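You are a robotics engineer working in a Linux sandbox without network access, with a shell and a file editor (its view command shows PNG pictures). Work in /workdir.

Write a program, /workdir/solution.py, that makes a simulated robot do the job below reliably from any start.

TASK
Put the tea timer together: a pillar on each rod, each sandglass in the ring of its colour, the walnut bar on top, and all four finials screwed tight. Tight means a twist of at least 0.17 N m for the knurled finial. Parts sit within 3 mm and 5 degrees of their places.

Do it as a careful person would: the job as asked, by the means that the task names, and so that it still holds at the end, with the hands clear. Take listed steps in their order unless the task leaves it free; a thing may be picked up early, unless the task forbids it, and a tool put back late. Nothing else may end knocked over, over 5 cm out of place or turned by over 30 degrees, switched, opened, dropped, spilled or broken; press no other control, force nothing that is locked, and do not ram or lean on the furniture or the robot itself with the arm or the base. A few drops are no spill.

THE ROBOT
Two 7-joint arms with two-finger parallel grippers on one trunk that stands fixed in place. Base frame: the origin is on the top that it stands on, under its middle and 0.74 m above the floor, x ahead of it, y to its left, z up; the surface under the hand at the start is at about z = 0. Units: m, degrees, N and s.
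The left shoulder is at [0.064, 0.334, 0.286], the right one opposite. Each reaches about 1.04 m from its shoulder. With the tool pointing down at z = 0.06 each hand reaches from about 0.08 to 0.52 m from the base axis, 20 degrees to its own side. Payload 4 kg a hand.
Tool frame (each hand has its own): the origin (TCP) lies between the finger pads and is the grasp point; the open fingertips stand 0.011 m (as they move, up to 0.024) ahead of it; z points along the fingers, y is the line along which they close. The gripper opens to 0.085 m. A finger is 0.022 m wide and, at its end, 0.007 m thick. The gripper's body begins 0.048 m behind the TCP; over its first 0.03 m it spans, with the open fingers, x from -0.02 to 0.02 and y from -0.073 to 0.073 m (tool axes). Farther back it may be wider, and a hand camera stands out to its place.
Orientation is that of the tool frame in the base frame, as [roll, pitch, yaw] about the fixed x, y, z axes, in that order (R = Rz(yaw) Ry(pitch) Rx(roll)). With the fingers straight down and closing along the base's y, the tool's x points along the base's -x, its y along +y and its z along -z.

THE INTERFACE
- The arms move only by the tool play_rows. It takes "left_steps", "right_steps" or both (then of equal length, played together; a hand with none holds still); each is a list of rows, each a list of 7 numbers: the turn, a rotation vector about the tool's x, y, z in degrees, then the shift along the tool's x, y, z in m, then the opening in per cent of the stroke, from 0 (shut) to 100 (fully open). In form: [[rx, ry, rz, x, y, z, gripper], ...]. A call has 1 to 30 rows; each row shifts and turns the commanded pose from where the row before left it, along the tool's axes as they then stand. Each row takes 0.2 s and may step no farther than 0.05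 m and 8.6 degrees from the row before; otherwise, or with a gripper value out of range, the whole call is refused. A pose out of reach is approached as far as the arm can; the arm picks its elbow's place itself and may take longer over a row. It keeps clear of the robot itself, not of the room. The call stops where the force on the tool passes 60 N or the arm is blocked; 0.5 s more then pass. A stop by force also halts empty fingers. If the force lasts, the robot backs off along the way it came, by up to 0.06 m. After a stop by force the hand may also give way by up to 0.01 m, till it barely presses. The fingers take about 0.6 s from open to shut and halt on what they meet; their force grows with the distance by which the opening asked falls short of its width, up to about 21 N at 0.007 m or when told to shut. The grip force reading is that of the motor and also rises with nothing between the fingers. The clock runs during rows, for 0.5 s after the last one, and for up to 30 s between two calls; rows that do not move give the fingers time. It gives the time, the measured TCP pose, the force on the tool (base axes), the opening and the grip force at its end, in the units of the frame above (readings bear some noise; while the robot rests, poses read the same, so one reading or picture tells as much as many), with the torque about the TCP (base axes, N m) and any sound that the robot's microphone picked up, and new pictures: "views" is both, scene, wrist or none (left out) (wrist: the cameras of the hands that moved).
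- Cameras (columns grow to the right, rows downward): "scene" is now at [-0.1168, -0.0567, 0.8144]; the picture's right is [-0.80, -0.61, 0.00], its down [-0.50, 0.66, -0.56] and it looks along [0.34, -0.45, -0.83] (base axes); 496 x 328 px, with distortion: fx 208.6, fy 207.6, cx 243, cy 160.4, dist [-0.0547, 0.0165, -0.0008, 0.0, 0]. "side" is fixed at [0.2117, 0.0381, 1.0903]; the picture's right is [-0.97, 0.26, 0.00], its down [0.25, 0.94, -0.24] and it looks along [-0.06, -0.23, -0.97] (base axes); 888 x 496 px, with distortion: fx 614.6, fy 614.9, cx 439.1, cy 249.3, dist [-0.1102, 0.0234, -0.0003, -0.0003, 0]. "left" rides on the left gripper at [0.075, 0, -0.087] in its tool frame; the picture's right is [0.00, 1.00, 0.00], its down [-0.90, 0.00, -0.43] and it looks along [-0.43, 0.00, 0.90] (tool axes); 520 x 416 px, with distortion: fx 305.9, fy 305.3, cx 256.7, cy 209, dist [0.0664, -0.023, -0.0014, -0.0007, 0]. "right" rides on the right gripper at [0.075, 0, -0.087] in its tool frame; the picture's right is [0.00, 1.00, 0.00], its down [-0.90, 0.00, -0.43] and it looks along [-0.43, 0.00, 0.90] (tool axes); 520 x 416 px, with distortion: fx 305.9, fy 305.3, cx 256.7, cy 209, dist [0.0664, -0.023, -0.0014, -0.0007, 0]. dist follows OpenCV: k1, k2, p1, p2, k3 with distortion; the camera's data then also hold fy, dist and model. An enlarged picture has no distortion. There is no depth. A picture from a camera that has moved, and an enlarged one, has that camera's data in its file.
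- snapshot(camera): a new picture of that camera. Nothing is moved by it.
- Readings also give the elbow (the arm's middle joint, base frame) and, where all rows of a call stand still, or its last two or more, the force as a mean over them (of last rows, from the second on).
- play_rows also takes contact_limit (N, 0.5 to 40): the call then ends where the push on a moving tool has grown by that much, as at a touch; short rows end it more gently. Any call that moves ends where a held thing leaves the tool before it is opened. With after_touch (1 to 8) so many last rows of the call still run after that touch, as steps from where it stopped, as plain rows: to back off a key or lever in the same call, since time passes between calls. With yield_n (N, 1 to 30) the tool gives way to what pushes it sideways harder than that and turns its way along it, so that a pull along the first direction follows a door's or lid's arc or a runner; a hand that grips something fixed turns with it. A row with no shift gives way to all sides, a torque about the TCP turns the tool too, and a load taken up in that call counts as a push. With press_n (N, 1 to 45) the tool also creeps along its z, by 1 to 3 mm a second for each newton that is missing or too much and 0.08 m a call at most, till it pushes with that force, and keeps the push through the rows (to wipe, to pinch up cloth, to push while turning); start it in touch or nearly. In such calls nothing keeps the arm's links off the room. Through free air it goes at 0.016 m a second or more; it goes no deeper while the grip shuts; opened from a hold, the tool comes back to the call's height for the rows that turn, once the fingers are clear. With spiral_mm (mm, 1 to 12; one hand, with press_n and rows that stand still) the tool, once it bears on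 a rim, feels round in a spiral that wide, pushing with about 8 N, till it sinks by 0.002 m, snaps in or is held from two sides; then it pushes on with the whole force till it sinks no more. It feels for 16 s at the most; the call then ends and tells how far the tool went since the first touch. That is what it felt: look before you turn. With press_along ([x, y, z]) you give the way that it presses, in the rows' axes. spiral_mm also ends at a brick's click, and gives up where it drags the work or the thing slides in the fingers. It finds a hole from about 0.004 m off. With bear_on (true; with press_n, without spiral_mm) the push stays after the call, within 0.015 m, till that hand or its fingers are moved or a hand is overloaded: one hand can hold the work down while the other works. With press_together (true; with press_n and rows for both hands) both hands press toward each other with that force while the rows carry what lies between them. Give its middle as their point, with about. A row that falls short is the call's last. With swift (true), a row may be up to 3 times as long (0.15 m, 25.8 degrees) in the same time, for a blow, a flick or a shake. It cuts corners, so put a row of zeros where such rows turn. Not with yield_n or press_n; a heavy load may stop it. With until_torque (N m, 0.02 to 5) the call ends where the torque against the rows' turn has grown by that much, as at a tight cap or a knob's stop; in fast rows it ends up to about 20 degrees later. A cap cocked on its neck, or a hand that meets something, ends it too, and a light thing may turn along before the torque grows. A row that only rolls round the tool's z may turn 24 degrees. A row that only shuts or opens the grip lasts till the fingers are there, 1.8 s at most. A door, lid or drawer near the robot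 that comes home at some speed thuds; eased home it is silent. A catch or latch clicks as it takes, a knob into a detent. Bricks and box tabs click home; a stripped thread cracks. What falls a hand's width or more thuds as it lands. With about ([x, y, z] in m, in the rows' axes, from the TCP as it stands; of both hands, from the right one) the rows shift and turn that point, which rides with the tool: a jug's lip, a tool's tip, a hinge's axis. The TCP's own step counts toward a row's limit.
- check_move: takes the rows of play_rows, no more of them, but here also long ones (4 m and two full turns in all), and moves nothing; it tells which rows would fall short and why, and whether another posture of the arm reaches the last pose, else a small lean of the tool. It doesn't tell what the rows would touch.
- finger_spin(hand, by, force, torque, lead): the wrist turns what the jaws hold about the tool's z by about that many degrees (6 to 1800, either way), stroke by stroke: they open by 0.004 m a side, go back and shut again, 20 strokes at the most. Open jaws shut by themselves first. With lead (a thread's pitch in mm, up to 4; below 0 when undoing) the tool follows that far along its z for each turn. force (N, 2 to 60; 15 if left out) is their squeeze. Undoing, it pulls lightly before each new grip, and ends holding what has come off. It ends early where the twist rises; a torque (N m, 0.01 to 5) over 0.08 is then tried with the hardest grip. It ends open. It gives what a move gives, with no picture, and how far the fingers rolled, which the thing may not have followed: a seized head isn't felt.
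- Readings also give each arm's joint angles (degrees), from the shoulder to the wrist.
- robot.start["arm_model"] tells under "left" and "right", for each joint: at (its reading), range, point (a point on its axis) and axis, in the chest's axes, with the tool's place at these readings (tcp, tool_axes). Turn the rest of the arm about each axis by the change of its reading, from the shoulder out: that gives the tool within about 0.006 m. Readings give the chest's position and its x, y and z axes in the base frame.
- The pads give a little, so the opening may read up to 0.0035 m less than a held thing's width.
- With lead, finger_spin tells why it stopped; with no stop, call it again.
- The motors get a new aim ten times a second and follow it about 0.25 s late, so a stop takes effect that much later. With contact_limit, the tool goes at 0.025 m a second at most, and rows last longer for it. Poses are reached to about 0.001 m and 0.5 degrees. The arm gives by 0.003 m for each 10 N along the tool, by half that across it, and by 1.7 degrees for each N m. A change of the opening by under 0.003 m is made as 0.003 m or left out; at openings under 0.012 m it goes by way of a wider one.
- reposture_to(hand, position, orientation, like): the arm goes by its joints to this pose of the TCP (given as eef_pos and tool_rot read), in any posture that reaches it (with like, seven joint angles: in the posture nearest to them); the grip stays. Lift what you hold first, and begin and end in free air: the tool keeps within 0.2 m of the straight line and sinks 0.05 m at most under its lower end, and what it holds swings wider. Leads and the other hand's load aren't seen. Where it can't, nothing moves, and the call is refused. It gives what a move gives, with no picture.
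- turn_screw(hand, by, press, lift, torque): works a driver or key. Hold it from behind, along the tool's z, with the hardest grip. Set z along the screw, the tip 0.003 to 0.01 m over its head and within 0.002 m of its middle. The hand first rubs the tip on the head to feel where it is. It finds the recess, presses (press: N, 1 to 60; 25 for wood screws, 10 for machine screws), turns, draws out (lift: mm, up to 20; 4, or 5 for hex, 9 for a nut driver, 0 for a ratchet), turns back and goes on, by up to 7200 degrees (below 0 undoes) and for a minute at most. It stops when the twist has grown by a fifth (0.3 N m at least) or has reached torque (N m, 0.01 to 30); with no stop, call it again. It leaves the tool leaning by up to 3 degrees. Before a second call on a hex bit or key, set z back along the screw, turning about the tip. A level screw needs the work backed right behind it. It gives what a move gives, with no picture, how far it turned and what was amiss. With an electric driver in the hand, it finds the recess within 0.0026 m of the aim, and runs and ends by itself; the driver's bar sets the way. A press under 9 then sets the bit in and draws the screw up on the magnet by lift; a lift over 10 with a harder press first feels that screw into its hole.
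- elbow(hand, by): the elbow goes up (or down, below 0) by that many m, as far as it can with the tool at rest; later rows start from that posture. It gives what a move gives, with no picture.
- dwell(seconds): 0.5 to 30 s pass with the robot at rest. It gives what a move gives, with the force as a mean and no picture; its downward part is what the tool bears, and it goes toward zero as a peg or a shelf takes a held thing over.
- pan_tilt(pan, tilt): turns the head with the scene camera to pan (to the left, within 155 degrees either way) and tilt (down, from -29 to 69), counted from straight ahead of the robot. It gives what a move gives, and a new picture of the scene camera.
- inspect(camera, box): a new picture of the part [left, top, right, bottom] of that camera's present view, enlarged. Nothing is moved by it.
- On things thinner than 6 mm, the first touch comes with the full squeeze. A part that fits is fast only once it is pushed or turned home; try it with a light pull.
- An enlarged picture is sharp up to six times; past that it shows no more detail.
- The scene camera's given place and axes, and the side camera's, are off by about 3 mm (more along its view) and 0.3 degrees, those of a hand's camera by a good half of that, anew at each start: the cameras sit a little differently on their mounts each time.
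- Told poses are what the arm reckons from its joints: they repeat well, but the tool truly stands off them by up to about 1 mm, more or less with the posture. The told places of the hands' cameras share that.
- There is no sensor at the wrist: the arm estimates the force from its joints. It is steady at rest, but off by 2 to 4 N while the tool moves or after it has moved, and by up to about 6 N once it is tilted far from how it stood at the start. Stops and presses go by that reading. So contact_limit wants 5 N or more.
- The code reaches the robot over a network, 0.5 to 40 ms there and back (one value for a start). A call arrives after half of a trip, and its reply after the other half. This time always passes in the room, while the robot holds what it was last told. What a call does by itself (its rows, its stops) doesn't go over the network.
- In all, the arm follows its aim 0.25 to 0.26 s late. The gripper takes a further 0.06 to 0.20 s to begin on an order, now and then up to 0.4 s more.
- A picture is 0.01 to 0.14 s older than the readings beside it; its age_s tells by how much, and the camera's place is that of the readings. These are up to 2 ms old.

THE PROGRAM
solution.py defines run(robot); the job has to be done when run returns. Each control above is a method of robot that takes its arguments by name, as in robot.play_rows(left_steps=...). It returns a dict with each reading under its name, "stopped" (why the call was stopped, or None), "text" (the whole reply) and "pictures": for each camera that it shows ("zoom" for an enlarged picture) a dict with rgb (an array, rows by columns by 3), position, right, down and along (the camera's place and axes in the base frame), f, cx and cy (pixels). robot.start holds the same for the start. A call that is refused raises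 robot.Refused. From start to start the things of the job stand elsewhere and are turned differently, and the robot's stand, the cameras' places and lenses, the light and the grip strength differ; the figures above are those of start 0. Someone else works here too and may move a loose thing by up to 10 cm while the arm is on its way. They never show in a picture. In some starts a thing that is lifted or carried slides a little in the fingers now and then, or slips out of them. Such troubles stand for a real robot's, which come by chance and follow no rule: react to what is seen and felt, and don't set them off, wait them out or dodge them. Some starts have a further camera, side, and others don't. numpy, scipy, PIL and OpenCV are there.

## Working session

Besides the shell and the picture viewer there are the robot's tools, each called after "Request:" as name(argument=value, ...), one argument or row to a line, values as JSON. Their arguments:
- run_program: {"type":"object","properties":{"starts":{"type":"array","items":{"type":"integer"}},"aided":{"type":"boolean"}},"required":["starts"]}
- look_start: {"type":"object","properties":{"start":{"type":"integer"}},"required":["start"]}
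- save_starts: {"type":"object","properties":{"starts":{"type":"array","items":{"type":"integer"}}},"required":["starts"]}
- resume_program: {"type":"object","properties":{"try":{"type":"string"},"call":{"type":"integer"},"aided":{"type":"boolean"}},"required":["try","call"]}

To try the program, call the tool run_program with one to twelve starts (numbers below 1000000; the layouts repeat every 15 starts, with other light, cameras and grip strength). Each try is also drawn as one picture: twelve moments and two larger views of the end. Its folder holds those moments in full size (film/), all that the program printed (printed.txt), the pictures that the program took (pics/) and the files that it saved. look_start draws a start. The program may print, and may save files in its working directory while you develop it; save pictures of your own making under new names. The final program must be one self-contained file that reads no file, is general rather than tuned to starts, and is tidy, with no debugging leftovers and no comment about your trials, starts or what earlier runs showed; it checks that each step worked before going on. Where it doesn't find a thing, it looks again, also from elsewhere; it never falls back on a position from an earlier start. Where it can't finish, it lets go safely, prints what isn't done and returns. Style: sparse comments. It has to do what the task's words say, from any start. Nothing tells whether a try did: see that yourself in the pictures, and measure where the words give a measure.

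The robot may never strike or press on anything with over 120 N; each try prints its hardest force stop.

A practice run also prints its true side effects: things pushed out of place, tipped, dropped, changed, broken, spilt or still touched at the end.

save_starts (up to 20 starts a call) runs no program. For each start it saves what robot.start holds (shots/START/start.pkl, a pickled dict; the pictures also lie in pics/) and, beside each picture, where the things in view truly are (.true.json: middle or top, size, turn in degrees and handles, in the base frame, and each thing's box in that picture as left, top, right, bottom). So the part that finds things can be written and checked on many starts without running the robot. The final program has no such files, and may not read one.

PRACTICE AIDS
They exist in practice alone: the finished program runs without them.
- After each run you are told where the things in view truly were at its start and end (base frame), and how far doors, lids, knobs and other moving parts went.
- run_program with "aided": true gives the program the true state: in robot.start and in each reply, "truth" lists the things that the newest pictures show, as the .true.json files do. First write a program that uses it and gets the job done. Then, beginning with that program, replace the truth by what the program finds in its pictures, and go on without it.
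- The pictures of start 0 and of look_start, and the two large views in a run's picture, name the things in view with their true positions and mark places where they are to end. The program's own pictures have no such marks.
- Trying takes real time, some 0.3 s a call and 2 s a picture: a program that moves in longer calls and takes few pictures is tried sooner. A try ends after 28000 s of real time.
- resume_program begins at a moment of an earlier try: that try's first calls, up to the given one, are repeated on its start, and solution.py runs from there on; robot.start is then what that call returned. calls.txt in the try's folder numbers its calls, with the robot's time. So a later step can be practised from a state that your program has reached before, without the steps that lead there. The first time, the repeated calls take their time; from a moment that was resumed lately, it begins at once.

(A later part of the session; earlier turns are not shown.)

```bash
cd /workdir; ls; wc -l src/*.py
```

```text
__pycache__
aided.py
an_probe.py
dbg.py
devlib.py
dump.py
exp.py
exp2.py
kin0.py
lib.py
ls_shots.py
m.py
meas0.py
mont.py
ov.py
pics
runs
shots
solution.py
src
start0
stats0.py
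stats1.py
t1.py
t2.py
tplan.py
tri.py
  131 src/a_base.py
  144 src/b_arm.py
  273 src/c_plan.py
  172 src/d_drive.py
  330 src/e_sight.py
 1050 total
```

```bash
cd /workdir; cat src/a_base.py src/b_arm.py
```

```text
"""Assembles the tea timer: pillars, sandglasses, top bar and finials, by sight and touch."""
from dataclasses import dataclass, replace
from functools import cache
from itertools import combinations

import cv2
import numpy as np
from scipy import ndimage
from scipy.optimize import least_squares, linear_sum_assignment
from scipy.spatial import ConvexHull
from scipy.spatial.transform import Rotation

UP = np.array([0.0, 0.0, 1.0])

# The parts' measures in m. A part's frame lies in the middle of its foot, with z along its axis.
SLAB = (0.230, 0.080, 0.024)
RODS = (-0.090, -0.030, 0.030, 0.090)
ROD_TIP = 0.134
RINGS = {"green": -0.060, "yellow": 0.0, "red": 0.060}
RING_RADIUS, RING_BORE, SEAT_DEPTH = 0.0204, 0.0153, 0.006
HOLDER = (0.240, 0.060, 0.032)
SOCKETS, SOCKET_FLOOR = (-0.087, -0.029, 0.029, 0.087), 0.012
BAR, BAR_HOLE, BAR_REST = (0.222, 0.044, 0.013), 0.00375, 0.014
WIDTH = {"pillar": 0.016, "glass": 0.028, "bar": BAR[1], "finial": 0.0254}
HEIGHT = {"pillar": 0.086, "glass": 0.095, "bar": BAR[2], "finial": 0.026}
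CAP, DRUM, BORE = 0.014, 0.012, 0.0036
BAR_SEAT = SLAB[2] + HEIGHT["pillar"]
FINIAL_SEAT = BAR_SEAT + BAR[2]
THREAD_START, PITCH = 0.1285, 0.001

STROKE = 0.085
CARRY_LEVEL = 0.158


class Trouble(Exception):
    """A step did not work out."""


def unit(v):
    return v / np.maximum(np.linalg.norm(v, axis=-1, keepdims=True), 1e-12)


def wrap(angle, period=2 * np.pi):
    return (angle + period / 2) % period - period / 2


def ramp(value, low, high):
    return np.clip((value - low) / (high - low), 0, 1)


def turn(axis, angle):
    """Rotation matrices about x, y or z (0, 1, 2) for any array of angles."""
    angle = np.asarray(angle, float)
    i, j = (axis + 1) % 3, (axis + 2) % 3
    rot = np.zeros(angle.shape + (3, 3))
    rot[..., axis, axis] = 1
    rot[..., i, i] = rot[..., j, j] = np.cos(angle)
    rot[..., j, i] = np.sin(angle)
    rot[..., i, j] = -np.sin(angle)
    return rot


def spokes(count):
    """Level directions all around, and the directions across them."""
    angles = np.linspace(0, 2 * np.pi, count, endpoint=False)
    return turn(2, angles)[:, :, 0], turn(2, angles)[:, :, 1]


def frame(origin=(0, 0, 0), rot=np.eye(3)):
    origin = np.asarray(origin, float)
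    pose = np.zeros(np.broadcast_shapes(origin.shape[:-1], rot.shape[:-2]) + (4, 4))
    pose[..., :3, :3], pose[..., :3, 3], pose[..., 3, 3] = rot, origin, 1
    return pose


def inverse(pose):
    rot = np.swapaxes(pose[..., :3, :3], -1, -2)
    return frame(-(rot @ pose[..., :3, 3:])[..., 0], rot)


def apply(pose, points):
    return np.asarray(points, float) @ np.swapaxes(pose[..., :3, :3], -1, -2) + (
        pose[..., None, :3, 3] if np.ndim(points) > 1 else pose[..., :3, 3])


def shifted(pose, by):
    return frame(pose[..., :3, 3] + by, pose[..., :3, :3])


def nudge(step):
    """The pose change for a shift and a rotation vector."""
    return frame(step[:3], Rotation.from_rotvec(step[3:6]).as_matrix())


def heading(pose):
    return np.arctan2(pose[1, 0], pose[0, 0])


def tool_axes(yaw, lean=0.0):
    """Fingers down, the camera's side toward yaw, and the wrist leaning that way by lean."""
    return turn(2, yaw) @ turn(1, lean) @ turn(0, np.pi)


def fingertips(gap):
    """How far the fingertips stand ahead of the TCP."""
    return -0.0327 + 0.0571 * np.sqrt(1 - (gap / 0.1142 - 0.085) ** 2)


@dataclass(eq=False)
class Thing:
    kind: str
    pose: np.ndarray
    colour: str = ""
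    score: float = 0.0
    seen: float = 0.0

    @property
    def at(self):
        return self.pose[:3, 3]

    @property
    def middle(self):
        return self.at + self.pose[:3, 2] * HEIGHT.get(self.kind, 0) / 2

    @property
    def upright(self):
        return self.pose[2, 2] > 0.9

    @property
    def name(self):
        return {"glass": self.colour + " sandglass", "bar": "walnut bar"}.get(self.kind, self.kind)


# ---------------------------------------------------------------- bodies and kinematics

def box(pose, size, foot=0.0):
    return inverse(pose @ frame((0, 0, foot + size[2] / 2))), np.array(size) / 2


def cylinder(pose, radius, height, foot=0.0):
    return inverse(pose @ frame((0, 0, foot + height / 2))), np.array([radius, height / 2])


def solids_of(thing):
    pose = thing.pose
    if thing.kind == "base":
        return [box(pose, SLAB)] + [cylinder(pose @ frame((x, 0, 0)), 0.003, ROD_TIP) for x in RODS]
    if thing.kind == "holder":
        return [box(pose, HOLDER)]
    if thing.kind == "rest":
        return [box(pose @ frame((x, 0, 0)), (0.016, 0.08, BAR_REST)) for x in (-0.077, 0.077)] + [
            box(pose, (0.17, 0.016, BAR_REST))]
    if thing.kind == "bar":
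        return [box(pose, BAR)]
    radius, height = WIDTH[thing.kind] / 2, HEIGHT[thing.kind]
    if thing.kind == "glass":
        return [cylinder(pose, radius, CAP, foot) for foot in (0, height - CAP)] + [cylinder(pose, 0.012, height)]
    if thing.kind == "finial":
        return [cylinder(pose, radius, DRUM), cylinder(pose, 0.0074, height - 0.002)]
    return [cylinder(pose, radius, height)]


def solid_distance(solid, points):
    into, half = solid
    local = points @ into[:3, :3].T + into[:3, 3]
    if len(half) == 2:
        local = np.stack([np.hypot(local[..., 0], local[..., 1]), local[..., 2]], -1)
    out = np.abs(local) - half
    return np.linalg.norm(np.maximum(out, 0), axis=-1) + np.minimum(out.max(-1), 0)


def balls_along(start, end, radius, count):
    points = np.linspace(start, end, count, axis=-2)
    return np.concatenate([points, np.full(points.shape[:-1] + (1,), radius)], -1)


def moved_balls(pose, balls):
    points = apply(pose, balls[:, :3])
    return np.concatenate([points, np.broadcast_to(balls[:, 3:], points.shape[:-1] + (1,))], -1)


def ball_distance(balls, others):
    """The least gap between each set of balls and one other set."""
    a, b = balls[..., :3], others[:, :3]
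    square = (a * a).sum(-1)[..., None] - 2 * a @ b.T + (b * b).sum(-1)
    return (np.sqrt(np.maximum(square, 0)) - others[:, 3] - balls[..., 3:]).min((-1, -2))


def hand_balls(gap):
    """The gripper, its camera and the wrist as balls (x, y, z, radius) in the tool frame."""
    tip, balls = fingertips(gap), []
    for side in (-1, 1):
        balls += [(x, side * (gap / 2 + 0.004), tip - z, 0.0045)
                  for x in (-0.007, 0.007) for z in (0.004, 0.012, 0.021)]
        balls += [(0, side * (gap / 2 + 0.012), tip - z, 0.013) for z in (0.034, 0.050)]
        balls += [(0, side * (0.042 + gap * 0.13), -0.066, 0.021), (0, side * 0.02, -0.068, 0.020),
                  (0, side * 0.025, -0.105, 0.038)]
    balls += [(0.078, 0, -0.097, 0.027), (0.05, 0, -0.125, 0.02), (0.045, 0, -0.172, 0.04),
              (0, 0, -0.15, 0.044), (0, 0, -0.205, 0.042), (0, 0, -0.26, 0.042)]
    return np.array(balls)


def load_balls(kind):
    radius, height = WIDTH[kind] / 2, HEIGHT[kind]
    if kind == "bar":
        return np.concatenate([balls_along((-0.104, y, 0.0065), (0.104, y, 0.0065), 0.008, 13)
                               for y in (-0.015, 0.015)])
    return balls_along((0, 0, radius), (0, 0, height - radius), radius, 1 if kind == "finial" else 6)


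TRUNK_SOLIDS = [cylinder(frame(), 0.052, 0.05), box(frame((-0.022, 0, 0)), (0.184, 0.058, 0.07), 0.035)]
MAST = np.concatenate([balls_along((0, 0, 0.10), (-0.15, 0, 0.73), 0.024, 24),
                       [(-0.16, 0, 0.82, 0.11)]])


class Arm:
    """Kinematics with the elbow upright over the line from the shoulder to the wrist."""

    def __init__(self, name, start):
        self.name = name
        model = start["arm_model"][name]
        points, axes = np.array(model["point"]), unit(np.array(model["axis"]))
        zero, stretched, directions = frame(), [], []
        for point, axis, angle in zip(points, axes, np.radians(model["at"])):
            stretched.append(apply(zero, point))
            directions.append(zero[:3, :3] @ axis)
            rot = Rotation.from_rotvec(-angle * axis).as_matrix()
            zero = zero @ frame(point - rot @ point, rot)
        heights = [stretched[i][2] for i in (1, 3, 5)] + [apply(zero, model["tcp"])[2]]
        self.upper, self.fore, self.hand = np.diff(heights)
        self.shoulder = np.array(start["chest position"]) + [*stretched[0][:2], heights[0]]
        self.signs = np.sign([d[1 if i % 2 else 2] for i, d in enumerate(directions)])
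        self.limits = np.sort(np.radians(model["range"]) * self.signs[:, None], axis=1)
        self.column = balls_along(self.shoulder * [1, 1, 0], self.shoulder, 0.051, 13)

    def joints(self, reading):
        return np.radians(reading[self.name + "_joint angles"]) * self.signs

    def solve(self, poses):
        """Joint angles for tool poses, and how far they stay from their limits."""
        wrist = poses[..., :3, 3] - self.hand * poses[..., :3, 2] - self.shoulder
        out = np.hypot(wrist[..., 0], wrist[..., 1])
        bend = (out ** 2 + wrist[..., 2] ** 2 - self.upper ** 2 - self.fore ** 2) / (2 * self.upper * self.fore)
        q = np.zeros(poses.shape[:-2] + (7,))
        q[..., 0] = np.arctan2(wrist[..., 1], wrist[..., 0])
        q[..., 3] = np.arccos(np.clip(bend, -1, 1))
        q[..., 1] = np.arctan2(out, wrist[..., 2]) - np.arctan2(
            self.fore * np.sin(q[..., 3]), self.upper + self.fore * np.cos(q[..., 3]))
        rest = turn(1, -q[..., 1] - q[..., 3]) @ turn(2, -q[..., 0]) @ poses[..., :3, :3] @ turn(2, np.pi)
        q[..., 4] = wrap(np.arctan2(rest[..., 1, 2], rest[..., 0, 2]), np.pi)
        rest = turn(2, -q[..., 4]) @ rest
        q[..., 5] = np.arctan2(rest[..., 0, 2], rest[..., 2, 2])
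        q[..., 6] = np.arctan2(rest[..., 1, 0], rest[..., 1, 1])
        return q, self.slack(q)

    def slack(self, q):
        room = np.minimum(q - self.limits[:, 0], self.limits[:, 1] - q)
        room[..., 6] -= np.radians(15)
        return np.minimum(room.min(-1), (q[..., 3] - np.radians(16)) / 2)

    def forward(self, q):
        """The elbow's and wrist's places and the tool's pose."""
        rot = turn(2, q[..., 0]) @ turn(1, q[..., 1])
        elbow = self.shoulder + self.upper * rot[..., 2]
        rot = rot @ turn(2, q[..., 2]) @ turn(1, q[..., 3])
        wrist = elbow + self.fore * rot[..., 2]
        rot = rot @ turn(2, q[..., 4]) @ turn(1, q[..., 5]) @ turn(2, q[..., 6] + np.pi)
        return elbow, wrist, frame(wrist + self.hand * rot[..., 2], rot)

    def body(self, q, hand):
        """Balls of the upper arm, the forearm and the hand."""
        elbow, wrist, tool = self.forward(q)
        shoulder = np.broadcast_to(self.shoulder, elbow.shape)
        return (balls_along(shoulder, elbow, 0.054, 10), balls_along(elbow, wrist, 0.05, 8),
                moved_balls(tool, hand))
```

```bash
cd /workdir; cat src/c_plan.py
```

```text
# ---------------------------------------------------------------- planning

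YAWS = np.radians(np.arange(0, 360, 15))
LEANS = np.radians([0, -10, 10, -20, 20, -30, 30, -40, 40, -50, 50, -60])
PAD_DEPTH = {"pillar": 0.013, "glass": 0.007, "bar": 0.001, "finial": 0.020}
ARM_GAP = 0.026


def open_gap(kind):
    return WIDTH[kind] + (0.022 if kind == "bar" else 0.018)


def shortfall(value, wanted):
    """A cost that grows as a margin shrinks, and is endless where there is none."""
    return np.where(value > 0, np.maximum(1 - value / wanted, 0) ** 2, np.inf)


def lowest(balls):
    return (balls[..., 2] - balls[..., 3]).min(-1)


def sweep(postures):
    """The postures passed on joint moves through the given ones."""
    return np.concatenate([np.linspace(a, b, 2 + int(np.abs(b - a)[:6].max() / 0.04 + abs(b[6] - a[6]) / 0.2))
                           for a, b in zip(postures, postures[1:])])


@dataclass
class Stop:
    """Tool poses from the free air above the things down to a grasp or a set-down."""
    poses: np.ndarray
    cost: float


@dataclass
class Transfer:
    arm: Arm
    grasp: np.ndarray
    pick: Stop
    place: Stop
    cost: float


class Space:
    """What the arms must keep clear of: the robot, the things and whatever lies beyond them."""

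    def __init__(self, arms, start):
        self.arms = arms
        self.things, self.refused = [], []
        self.clutter = np.zeros((0, 4))
        self.known = [MAST] + [arm.column + [0, 0, 0, 0.02] for arm in arms]
        self.known += [np.concatenate(arm.body(arm.joints(start), hand_balls(STROKE))) for arm in arms]
        self.random = np.random.default_rng(0)
        self.widen([])

    def widen(self, things):
        """The arms stay over the ground that they and the job's things are known to take up."""
        self.known += [np.array([(*thing.middle, 0.13)]) for thing in things]
        balls = np.concatenate(self.known)
        self.normals = spokes(32)[0][:, :2].T
        self.bounds = (balls[:, :2] @ self.normals + balls[:, 3:]).max(0) + 0.02

    def other(self, arm):
        return self.arms[1 - self.arms.index(arm)]

    def solids(self, without=()):
        return [solid for thing in self.things if thing not in without for solid in solids_of(thing)]

    @staticmethod
    def thing_gap(balls, solids):
        gap = np.ones(balls.shape[:-2])
        low, high = balls[..., :3].reshape(-1, 3).min(0), balls[..., :3].reshape(-1, 3).max(0)
        for solid in solids:
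            middle = -solid[0][:3, 3] @ solid[0][:3, :3]
            if np.linalg.norm(middle - np.clip(middle, low, high)) < np.linalg.norm(solid[1]) + 0.07:
                gap = np.minimum(gap, (solid_distance(solid, balls[..., :3]) - balls[..., 3]).min(-1))
        return gap

    def clutter_gap(self, balls):
        low, high = balls[..., :3].reshape(-1, 3).min(0), balls[..., :3].reshape(-1, 3).max(0)
        near = self.clutter[(np.abs(self.clutter[:, :3] - np.clip(self.clutter[:, :3], low, high)) < 0.08).all(1)]
        return ball_distance(balls, near) if len(near) else np.ones(balls.shape[:-2])

    def fixture_gap(self, balls):
        posts = np.concatenate([MAST] + [arm.column for arm in self.arms])
        return np.minimum(ball_distance(balls, posts), self.thing_gap(balls, TRUNK_SOLIDS))

    def robot_gap(self, arm, q, hand):
        """The room left toward the bounds and toward the gaps that the robot keeps to itself."""
        upper, fore, hand = arm.body(q, hand)
        whole = np.concatenate([upper[..., 2:, :], fore, hand], -2)
        own = np.linalg.norm(hand[..., :, None, :3] - upper[..., None, 1:7, :3], axis=-1)
        return np.min([ball_distance(whole, MAST) - 0.008,
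                       ball_distance(whole, self.other(arm).column) - 0.021,
                       ball_distance(hand, arm.column) - 0.013,
                       self.thing_gap(hand, TRUNK_SOLIDS),
                       (own - hand[..., 3:] - upper[..., None, 1:7, 3]).min((-1, -2)) - 0.005,
                       (self.bounds - whole[..., :2] @ self.normals - whole[..., 3:]).min((-1, -2))], 0)

    def pose_cost(self, arm, poses, gap, solids):
        """The cost of each row of tool poses."""
        q, slack = arm.solve(poses)
        cost = 3 * shortfall(slack.min(-1) - np.radians(1), np.radians(7))
        cost[np.abs(np.diff(q, axis=-2)).max((-1, -2), initial=0) > np.radians(50)] = np.inf
        for other, pose in self.refused:
            cost[(other is arm) & (np.abs(poses - pose).max((-1, -2)) < 0.03).any(-1)] = np.inf
        live = np.isfinite(cost)
        if not live.any():
            return cost
        q, hand = q[live], hand_balls(gap)
        balls = moved_balls(poses[live], hand)
        room = np.minimum(self.thing_gap(balls, solids), lowest(balls[..., hand[:, 3] > 0.015, :]))
        extra = 6 * shortfall(room.min(-1) - 0.001, 0.014)
        extra += 5 * shortfall(self.robot_gap(arm, q, hand).min(-1) - 0.001, 0.022)
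        extra += 12 * shortfall(np.maximum(self.clutter_gap(balls).min(-1) + 0.01, 1e-3), 0.035)
        extra += 2 * shortfall(np.abs(q[..., 5]).min(-1) + 1e-3, np.radians(25))
        cost[live] += extra + 0.15 * (q[..., 6] ** 2).max(-1) / np.pi
        return cost

    def stops(self, arm, kind, tools, grasp, solids, straight):
        """The ways down to tool poses: upright over the last stretch, else along the tool's axis."""
        load = moved_balls(grasp, load_balls(kind))
        hand = np.concatenate([hand_balls(open_gap(kind)), load])
        rise = np.maximum(CARRY_LEVEL - lowest(moved_balls(tools, hand)), 0.02)[:, None] * [1, 0.7, 0.4, 0.22, 0]
        back = tools[:, None, :3, 2] / np.minimum(tools[:, None, 2:3, 2], -0.6) * [1, 1, 0]
        ways, costs = [], []
        for slant in (0.0, 0.6):
            poses = shifted(tools[:, None], rise[..., None] * UP + slant * np.maximum(rise - straight, 0)[..., None] * back)
            cost = self.pose_cost(arm, poses, open_gap(kind), solids) + slant
            gaps = self.fixture_gap(moved_balls(poses, load))
            cost += 3 * shortfall(gaps.min(-1) + np.maximum(0.003 - gaps[:, -1], 0), 0.01)
            if slant:
                gaps = self.thing_gap(moved_balls(poses, load), solids)
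                cost += 3 * shortfall(np.where(rise > straight, gaps, 1).min(-1) - 0.006, 0.02)
            ways.append(poses)
            costs.append(cost)
        best = np.argmin(costs, 0)
        return sorted((Stop(ways[k][i], costs[k][i]) for i, k in enumerate(best) if np.isfinite(costs[k][i])),
                      key=lambda stop: stop.cost)

    @staticmethod
    def spins(kind, pose):
        """The poses of a thing that look the same as this one and can be gripped level."""
        if kind == "bar":
            return pose @ frame(rot=turn(2, np.array([0, np.pi])))
        if pose[2, 2] > 0.9:
            return frame(pose[:3, 3], turn(2, YAWS))
        across = unit(np.cross(UP, pose[:3, 2]))
        level = frame(pose[:3, 3], np.stack([np.cross(across, pose[:3, 2]), across, pose[:3, 2]], 1))
        ends = [level] + [level @ frame((0, 0, HEIGHT[kind]), turn(1, np.pi))] * (kind == "pillar")
        return np.array([end @ frame(rot=turn(2, angle)) for end in ends for angle in (0, np.pi)])

    @staticmethod
    def grasp(kind, spin, lean, along):
        """The thing's pose in the tool frame for one way of gripping it."""
        axes, tip = tool_axes(0, lean), fingertips(WIDTH[kind])
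        pads = np.array([along, 0, HEIGHT[kind] - PAD_DEPTH[kind]])
        tool = spin @ frame(pads - axes[:, 2] * (tip - 0.019), axes)
        corners = apply(tool, [(x, 0, tip) for x in (-0.011, 0.011)])
        floor = max(lowest(moved_balls(spin, load_balls(kind))) - 0.008 * (kind == "bar"), 0)
        lift = floor + 0.0018 - corners[:, 2].min()
        if lift > 0:
            share = 0.5 + 0.5 * min(abs(tool[2, 0]) / 0.85, 1)
            low = corners[np.argsort(corners[:, 2])].T @ [share, 1 - share]
            tool = shifted(tool, (apply(spin, pads) - low) * [1, 1, 0] + lift * UP)
        return inverse(tool) @ spin

    def picks(self, arm, thing, lean, along):
        """Pairs of a grasp and the best way to take the thing with it."""
        spins, solids = self.spins(thing.kind, thing.pose), self.solids([thing])
        straight = 0.04 if thing.kind == "pillar" else 0.02
        for group in [spins] if thing.upright else spins[:, None]:
            grasp = self.grasp(thing.kind, group[0], lean, along)
            tools = group @ inverse(grasp)
            if tools[0, 2, 2] < -0.48:
                yield from ((grasp, stop) for stop in self.stops(arm, thing.kind, tools, grasp, solids, straight)[:1])

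    def places(self, arm, thing, grasp, goal, spinning):
        """The ways to set a held thing down at the goal; spinning also needs room to screw it."""
        tools = self.spins(thing.kind, goal) @ inverse(grasp)
        solids = self.solids([thing] + [bar for bar in self.things if spinning and bar.kind == "bar"])
        stops = self.stops(arm, thing.kind, tools, grasp, solids, 1.0)
        if spinning and stops:
            rolls = frame(rot=turn(2, np.radians(np.linspace(-45, 45, 7))))
            poses = np.array([stop.poses[-1] for stop in stops])[:, None] @ rolls
            costs = self.pose_cost(arm, poses, open_gap(thing.kind), solids) / 2
            stops = [Stop(stop.poses, stop.cost + cost) for stop, cost in zip(stops, costs) if np.isfinite(cost)]
        return sorted(stops, key=lambda stop: stop.cost)

    def transfers(self, thing, goals, spinning=False, limit=np.inf):
        """For each goal, the cheapest way to bring the thing there in one grip, or None."""
        best = [None] * len(goals)
        if spinning and not thing.upright:
            return best
        for lean in LEANS[:1] if spinning else LEANS:
            for along in (0.0, -0.02, 0.02) if thing.kind == "bar" else (0.0,):
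                price = 0.3 * (lean != 0) + 25 * abs(along) + (lean / np.radians(25 if thing.upright else 45)) ** 2
                for arm in self.arms:
                    bars = np.array([limit if plan is None else plan.cost for plan in best])
                    for grasp, pick in self.picks(arm, thing, lean, along) if price < bars.max() else []:
                        for i in np.flatnonzero(price + pick.cost < bars):
                            for place in self.places(arm, thing, grasp, goals[i], spinning)[:1]:
                                cost = price + pick.cost + place.cost
                                if cost < bars[i]:
                                    best[i], bars[i] = Transfer(arm, grasp, pick, place, cost), cost
        return best

    def lookouts(self, arm, point, mount, level):
        """Tool poses, the best first, from which the hand's camera has the point before it."""
        leans, reaches = np.radians([0, -17, 20, -35, 35, -55]), np.array([0.3, 0.37, 0.46])
        yaw, lean, reach = [values.ravel() for values in np.meshgrid(YAWS[::2], leans, reaches)]
        axes = tool_axes(yaw, lean)
        ahead = apply(mount, reach[:, None] * unit(np.array([0, -0.15, 1])))
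        poses = frame(point - (axes @ ahead[..., None])[..., 0], axes)
        costs = self.pose_cost(arm, poses[:, None], STROKE, self.solids()) + 4 * reach + lean ** 2
        costs[lowest(moved_balls(poses, hand_balls(STROKE))) < level] = np.inf
        return [Stop(poses[i:i + 1], costs[i]) for i in np.argsort(costs) if np.isfinite(costs[i])]

    def margins(self, arm, q, hand, solids, others):
        """For each posture, the room toward the robot, the things, the other arm and the ground."""
        body = arm.body(q, hand)
        return np.stack([self.robot_gap(arm, q, hand),
                         np.minimum(self.thing_gap(body[2], solids), self.clutter_gap(body[2])) - 0.005,
                         ball_distance(np.concatenate(body, -2)[..., 1:, :], others) - ARM_GAP,
                         lowest(body[2]) - CARRY_LEVEL + 0.025], -1)

    def route(self, arm, start, end, hand, solids, others):
        """Postures that lead from start to end with room to spare, or None."""
        ends = np.array([start, end])
        at_ends = self.margins(arm, ends, hand, solids, others) - 0.002

        def clear(q, wanted):
            away = np.abs(q[:, None] - ends)[..., :6].max(-1)
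            needed = np.minimum((at_ends + 0.02 * away[..., None]).min(1), wanted)
            return (self.margins(arm, q, hand, solids, others) >= needed).all(-1)

        def linked(a, b, wanted):
            q = sweep([a, b])
            return clear(q[::4], wanted).all() and clear(q, wanted).all()

        spread = np.array([0.3, 0.3, 0, 0.35, 0.12, 0.3, 0.9]) * np.linspace(0.15, 1.8, 700)[:, None]
        for wanted in (0.012, 0.002):
            if linked(start, end, wanted):
                return [start, end]
            vias = start + self.random.uniform(size=(700, 1)) * (end - start) + self.random.normal(size=(700, 7)) * spread
            vias = vias[(arm.slack(vias) > 0.02) & (arm.forward(vias)[2][:, 2, 2] < -0.45)]
            trees = [[[start]], [[end]]]
            for via in vias[clear(vias, wanted)][:110]:
                branches = []
                for tree in trees:
                    nearest = sorted(tree[1:], key=lambda branch: np.abs(branch[-1] - via).sum())[:2]
                    branch = next((b for b in tree[:1] + nearest if linked(b[-1], via, wanted)), None)
                    if branch:
                        branches.append(branch)
                        tree.append(branch + [via])
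                if len(branches) == 2:
                    return branches[0] + [via] + branches[1][::-1]
        return None

    def parkings(self, arm, now, avoid, spare):
        """Postures that leave room for the balls to avoid, and if possible for the spare ones; the best first."""
        shapes = np.radians([(12, 92, 76), (0, 100, 80), (-15, 105, 90), (28, 70, 82), (-28, 110, 98)])
        q = np.array([(yaw, a, 0, b, 0, c, roll) for yaw in np.radians(np.arange(-130, 131, 10))
                      for a, b, c in shapes for roll in (np.clip(now[6], -2.3, 2.3), 0.0)])
        room = self.robot_gap(arm, q, hand_balls(STROKE))
        q, room = q[room > 0.003], room[room > 0.003]
        bodies = np.concatenate(arm.body(q, hand_balls(STROKE)), -2)[:, 2:]
        cost = 2 * shortfall(room, 0.04) + 0.3 * np.abs(q - now).max(-1)
        cost += 8 * shortfall(np.array([ball_distance(body, avoid) for body in bodies]) - ARM_GAP, 0.06)
        cost += 4 * ramp(np.array([ball_distance(body, spare) for body in bodies]), 0.07, -0.07)
        return [q[i] for i in np.argsort(cost)[:5] if np.isfinite(cost[i])]
```

```bash
cd /workdir; cat src/d_drive.py
```

```text
# ---------------------------------------------------------------- driving the robot

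class Dropped(Trouble):
    """The held thing has left the fingers."""


class Blocked(Trouble):
    """The arm cannot take the planned way."""


class Driver:
    """Moves the arms and keeps track of what they were told and what they hold."""

    def __init__(self, robot, space):
        self.robot, self.space, self.reading = robot, space, robot.start
        self.aim = {arm: self.tool(arm) for arm in space.arms}
        self.opening = {arm: 100.0 for arm in space.arms}
        self.held = {}

    def call(self, control, **arguments):
        try:
            reply = getattr(self.robot, control)(**arguments)
        except self.robot.Refused as refusal:
            raise Blocked(f"{control} was refused: {refusal}") from None
        if "left_eef_pos" in reply:
            self.reading = reply
        return reply

    def tool(self, arm):
        rot = Rotation.from_euler("xyz", self.reading[arm.name + "_tool_rot"], degrees=True)
        return frame(self.reading[arm.name + "_eef_pos"], rot.as_matrix())

    def gap(self, arm):
        return self.reading[arm.name + "_finger_gap"]

    def hand(self, arm):
        balls = hand_balls(self.gap(arm))
        if arm in self.held:
            thing, grasp = self.held[arm]
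            balls = np.concatenate([balls, moved_balls(grasp, load_balls(thing.kind))])
        return balls

    def balls(self, arm):
        return np.concatenate(arm.body(arm.joints(self.reading), self.hand(arm)))

    def check_hold(self, arm):
        if arm in self.held and self.gap(arm) < WIDTH[self.held[arm][0].kind] - 0.006:
            raise Dropped(f"the {self.held.pop(arm)[0].name} slipped out of the fingers")

    def steps(self, arm, poses, pace):
        """Rows that lead through the poses, and the pose that each of them ends at."""
        rows, ends, at = [], [], self.aim[arm]
        for pose in poses:
            spin = Rotation.from_matrix(at[:3, :3].T @ pose[:3, :3]).as_rotvec()
            way = pose[:3, 3] - at[:3, 3]
            count = int(max(np.linalg.norm(way) / pace, np.linalg.norm(spin) / 0.1)) + 1
            for _ in range(count):
                step = np.r_[at[:3, :3].T @ way, spin] / count
                rows.append([*np.degrees(step[3:]).tolist(), *step[:3].tolist(), self.opening[arm]])
                at = at @ nudge(step)
                ends.append(at)
        return rows, ends

    def can_follow(self, arm, poses):
        rows = self.steps(arm, poses, 0.045)[0][:30]
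        return "short" not in self.call("check_move", **{arm.name + "_steps": rows})["text"]

    def follow(self, arm, poses, pace=0.025, touch=None):
        """Moves in straight lines through the poses; tells whether it got to the last unhindered."""
        rows, ends = self.steps(arm, poses, pace)
        options = {"contact_limit": touch} if touch else {}
        for first in range(0, len(rows), 30):
            reply = self.call("play_rows", **{arm.name + "_steps": rows[first:first + 30]}, **options)
            trail = np.array([self.aim[arm]] + ends[first:first + 30])
            self.aim[arm] = trail[-1]
            if reply["stopped"]:
                self.aim[arm] = nearest_on(trail, self.tool(arm))
            self.check_hold(arm)
            if reply["stopped"]:
                return False
        return True

    def miss(self, arm, pose):
        return pose[:3, 3] - self.tool(arm)[:3, 3]

    def settle(self, arm, pose, within=0.0004):
        """Trims the aim until the tool stands at the pose; returns the trim."""
        for _ in range(3):
            miss = self.miss(arm, pose)
            if np.hypot(*miss[:2]) < within:
                break
            self.follow(arm, [shifted(self.aim[arm], 0.7 * np.clip(miss, -0.003, 0.003))])
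        return self.aim[arm][:3, 3] - pose[:3, 3]

    def grip(self, arm, gap):
        self.opening[arm] = float(np.clip(100 * gap / STROKE, 0, 100))
        self.call("play_rows", **{arm.name + "_steps": [[0, 0, 0, 0, 0, 0, self.opening[arm]]]})

    def release(self, arm, gap):
        self.held.pop(arm, None)
        self.grip(arm, gap)

    def rise(self, arm):
        """Takes the hand and its load straight up out of the things."""
        balls = moved_balls(self.aim[arm], self.hand(arm))
        up = CARRY_LEVEL - lowest(balls)
        if up > 0.01:
            self.follow(arm, [shifted(self.aim[arm], up * UP)], touch=15)

    def repose(self, arm, q, pose=None):
        pose = arm.forward(q)[2] if pose is None else pose
        angles = Rotation.from_matrix(pose[:3, :3]).as_euler("xyz", degrees=True)
        reply = self.call("reposture_to", hand=arm.name, position=pose[:3, 3].tolist(),
                          orientation=angles.tolist(), like=np.degrees(q * arm.signs).tolist())
        self.aim[arm] = self.tool(arm) if reply["stopped"] else pose
        self.check_hold(arm)
        if reply["stopped"]:
            raise Blocked(reply["stopped"])

    def way_to(self, arm, q):
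        space = self.space
        solids = space.solids([self.held[arm][0]] if arm in self.held else [])
        return space.route(arm, arm.joints(self.reading), q, self.hand(arm), solids, self.balls(space.other(arm)))

    def go(self, arm, path, pose=None):
        """Goes through the postures in legs short enough for the tool to keep near a straight line."""
        postures = [q for a, b in zip(path, path[1:]) for q in np.linspace(a, b, 2 + int(np.abs(b - a)[:6].max()))[1:]]
        for q in postures[:-1]:
            self.repose(arm, q)
        self.repose(arm, postures[-1], pose)

    def park(self, arm, avoid, spare):
        for q in self.space.parkings(arm, arm.joints(self.reading), avoid, spare):
            path = self.way_to(arm, q)
            if path:
                self.go(arm, path)
                return True
        return False

    def bulk(self, arm, postures):
        return np.concatenate(arm.body(np.array(postures), self.hand(arm)), -2).reshape(-1, 4)

    def make_room(self, arm, poses, anyway=False):
        """Has the other arm make way if it stands near the way through these poses."""
        other, stations = self.space.other(arm), arm.solve(poses)[0]
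        avoid, spare = self.bulk(arm, stations), self.bulk(arm, sweep([arm.joints(self.reading), *stations])[::3])
        if anyway or ball_distance(self.balls(other)[2:], spare) < ARM_GAP + 0.025:
            if not self.park(other, avoid, spare) and arm not in self.held:
                self.park(arm, self.balls(other), other.column + [0.15, 0, 0.1, 0.3])
                self.park(other, avoid, spare)

    def travel(self, arm, poses):
        """Goes through the free air to the first pose, with room for the rest."""
        q = arm.solve(poses[0])[0]
        for anyway in (False, True):
            self.make_room(arm, poses, anyway)
            if ball_distance(self.balls(self.space.other(arm))[2:], self.bulk(arm, [q])) > ARM_GAP - 0.005:
                path = self.way_to(arm, q)
                if path:
                    return self.go(arm, path, poses[0])
        raise Blocked(f"the {arm.name} arm has no clear way")


def nearest_on(trail, pose):
    """The pose on a trail of poses that lies nearest to the given one."""
    starts, ways = trail[:-1, :3, 3], np.diff(trail[:, :3, 3], axis=0)
    shares = np.clip(((pose[:3, 3] - starts) * ways).sum(1) / np.maximum((ways ** 2).sum(1), 1e-12), 0, 1)
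    points = starts + shares[:, None] * ways
    k = np.linalg.norm(points - pose[:3, 3], axis=1).argmin()
    return frame(points[k], trail[k + int(shares[k] > 0.5), :3, :3])
```

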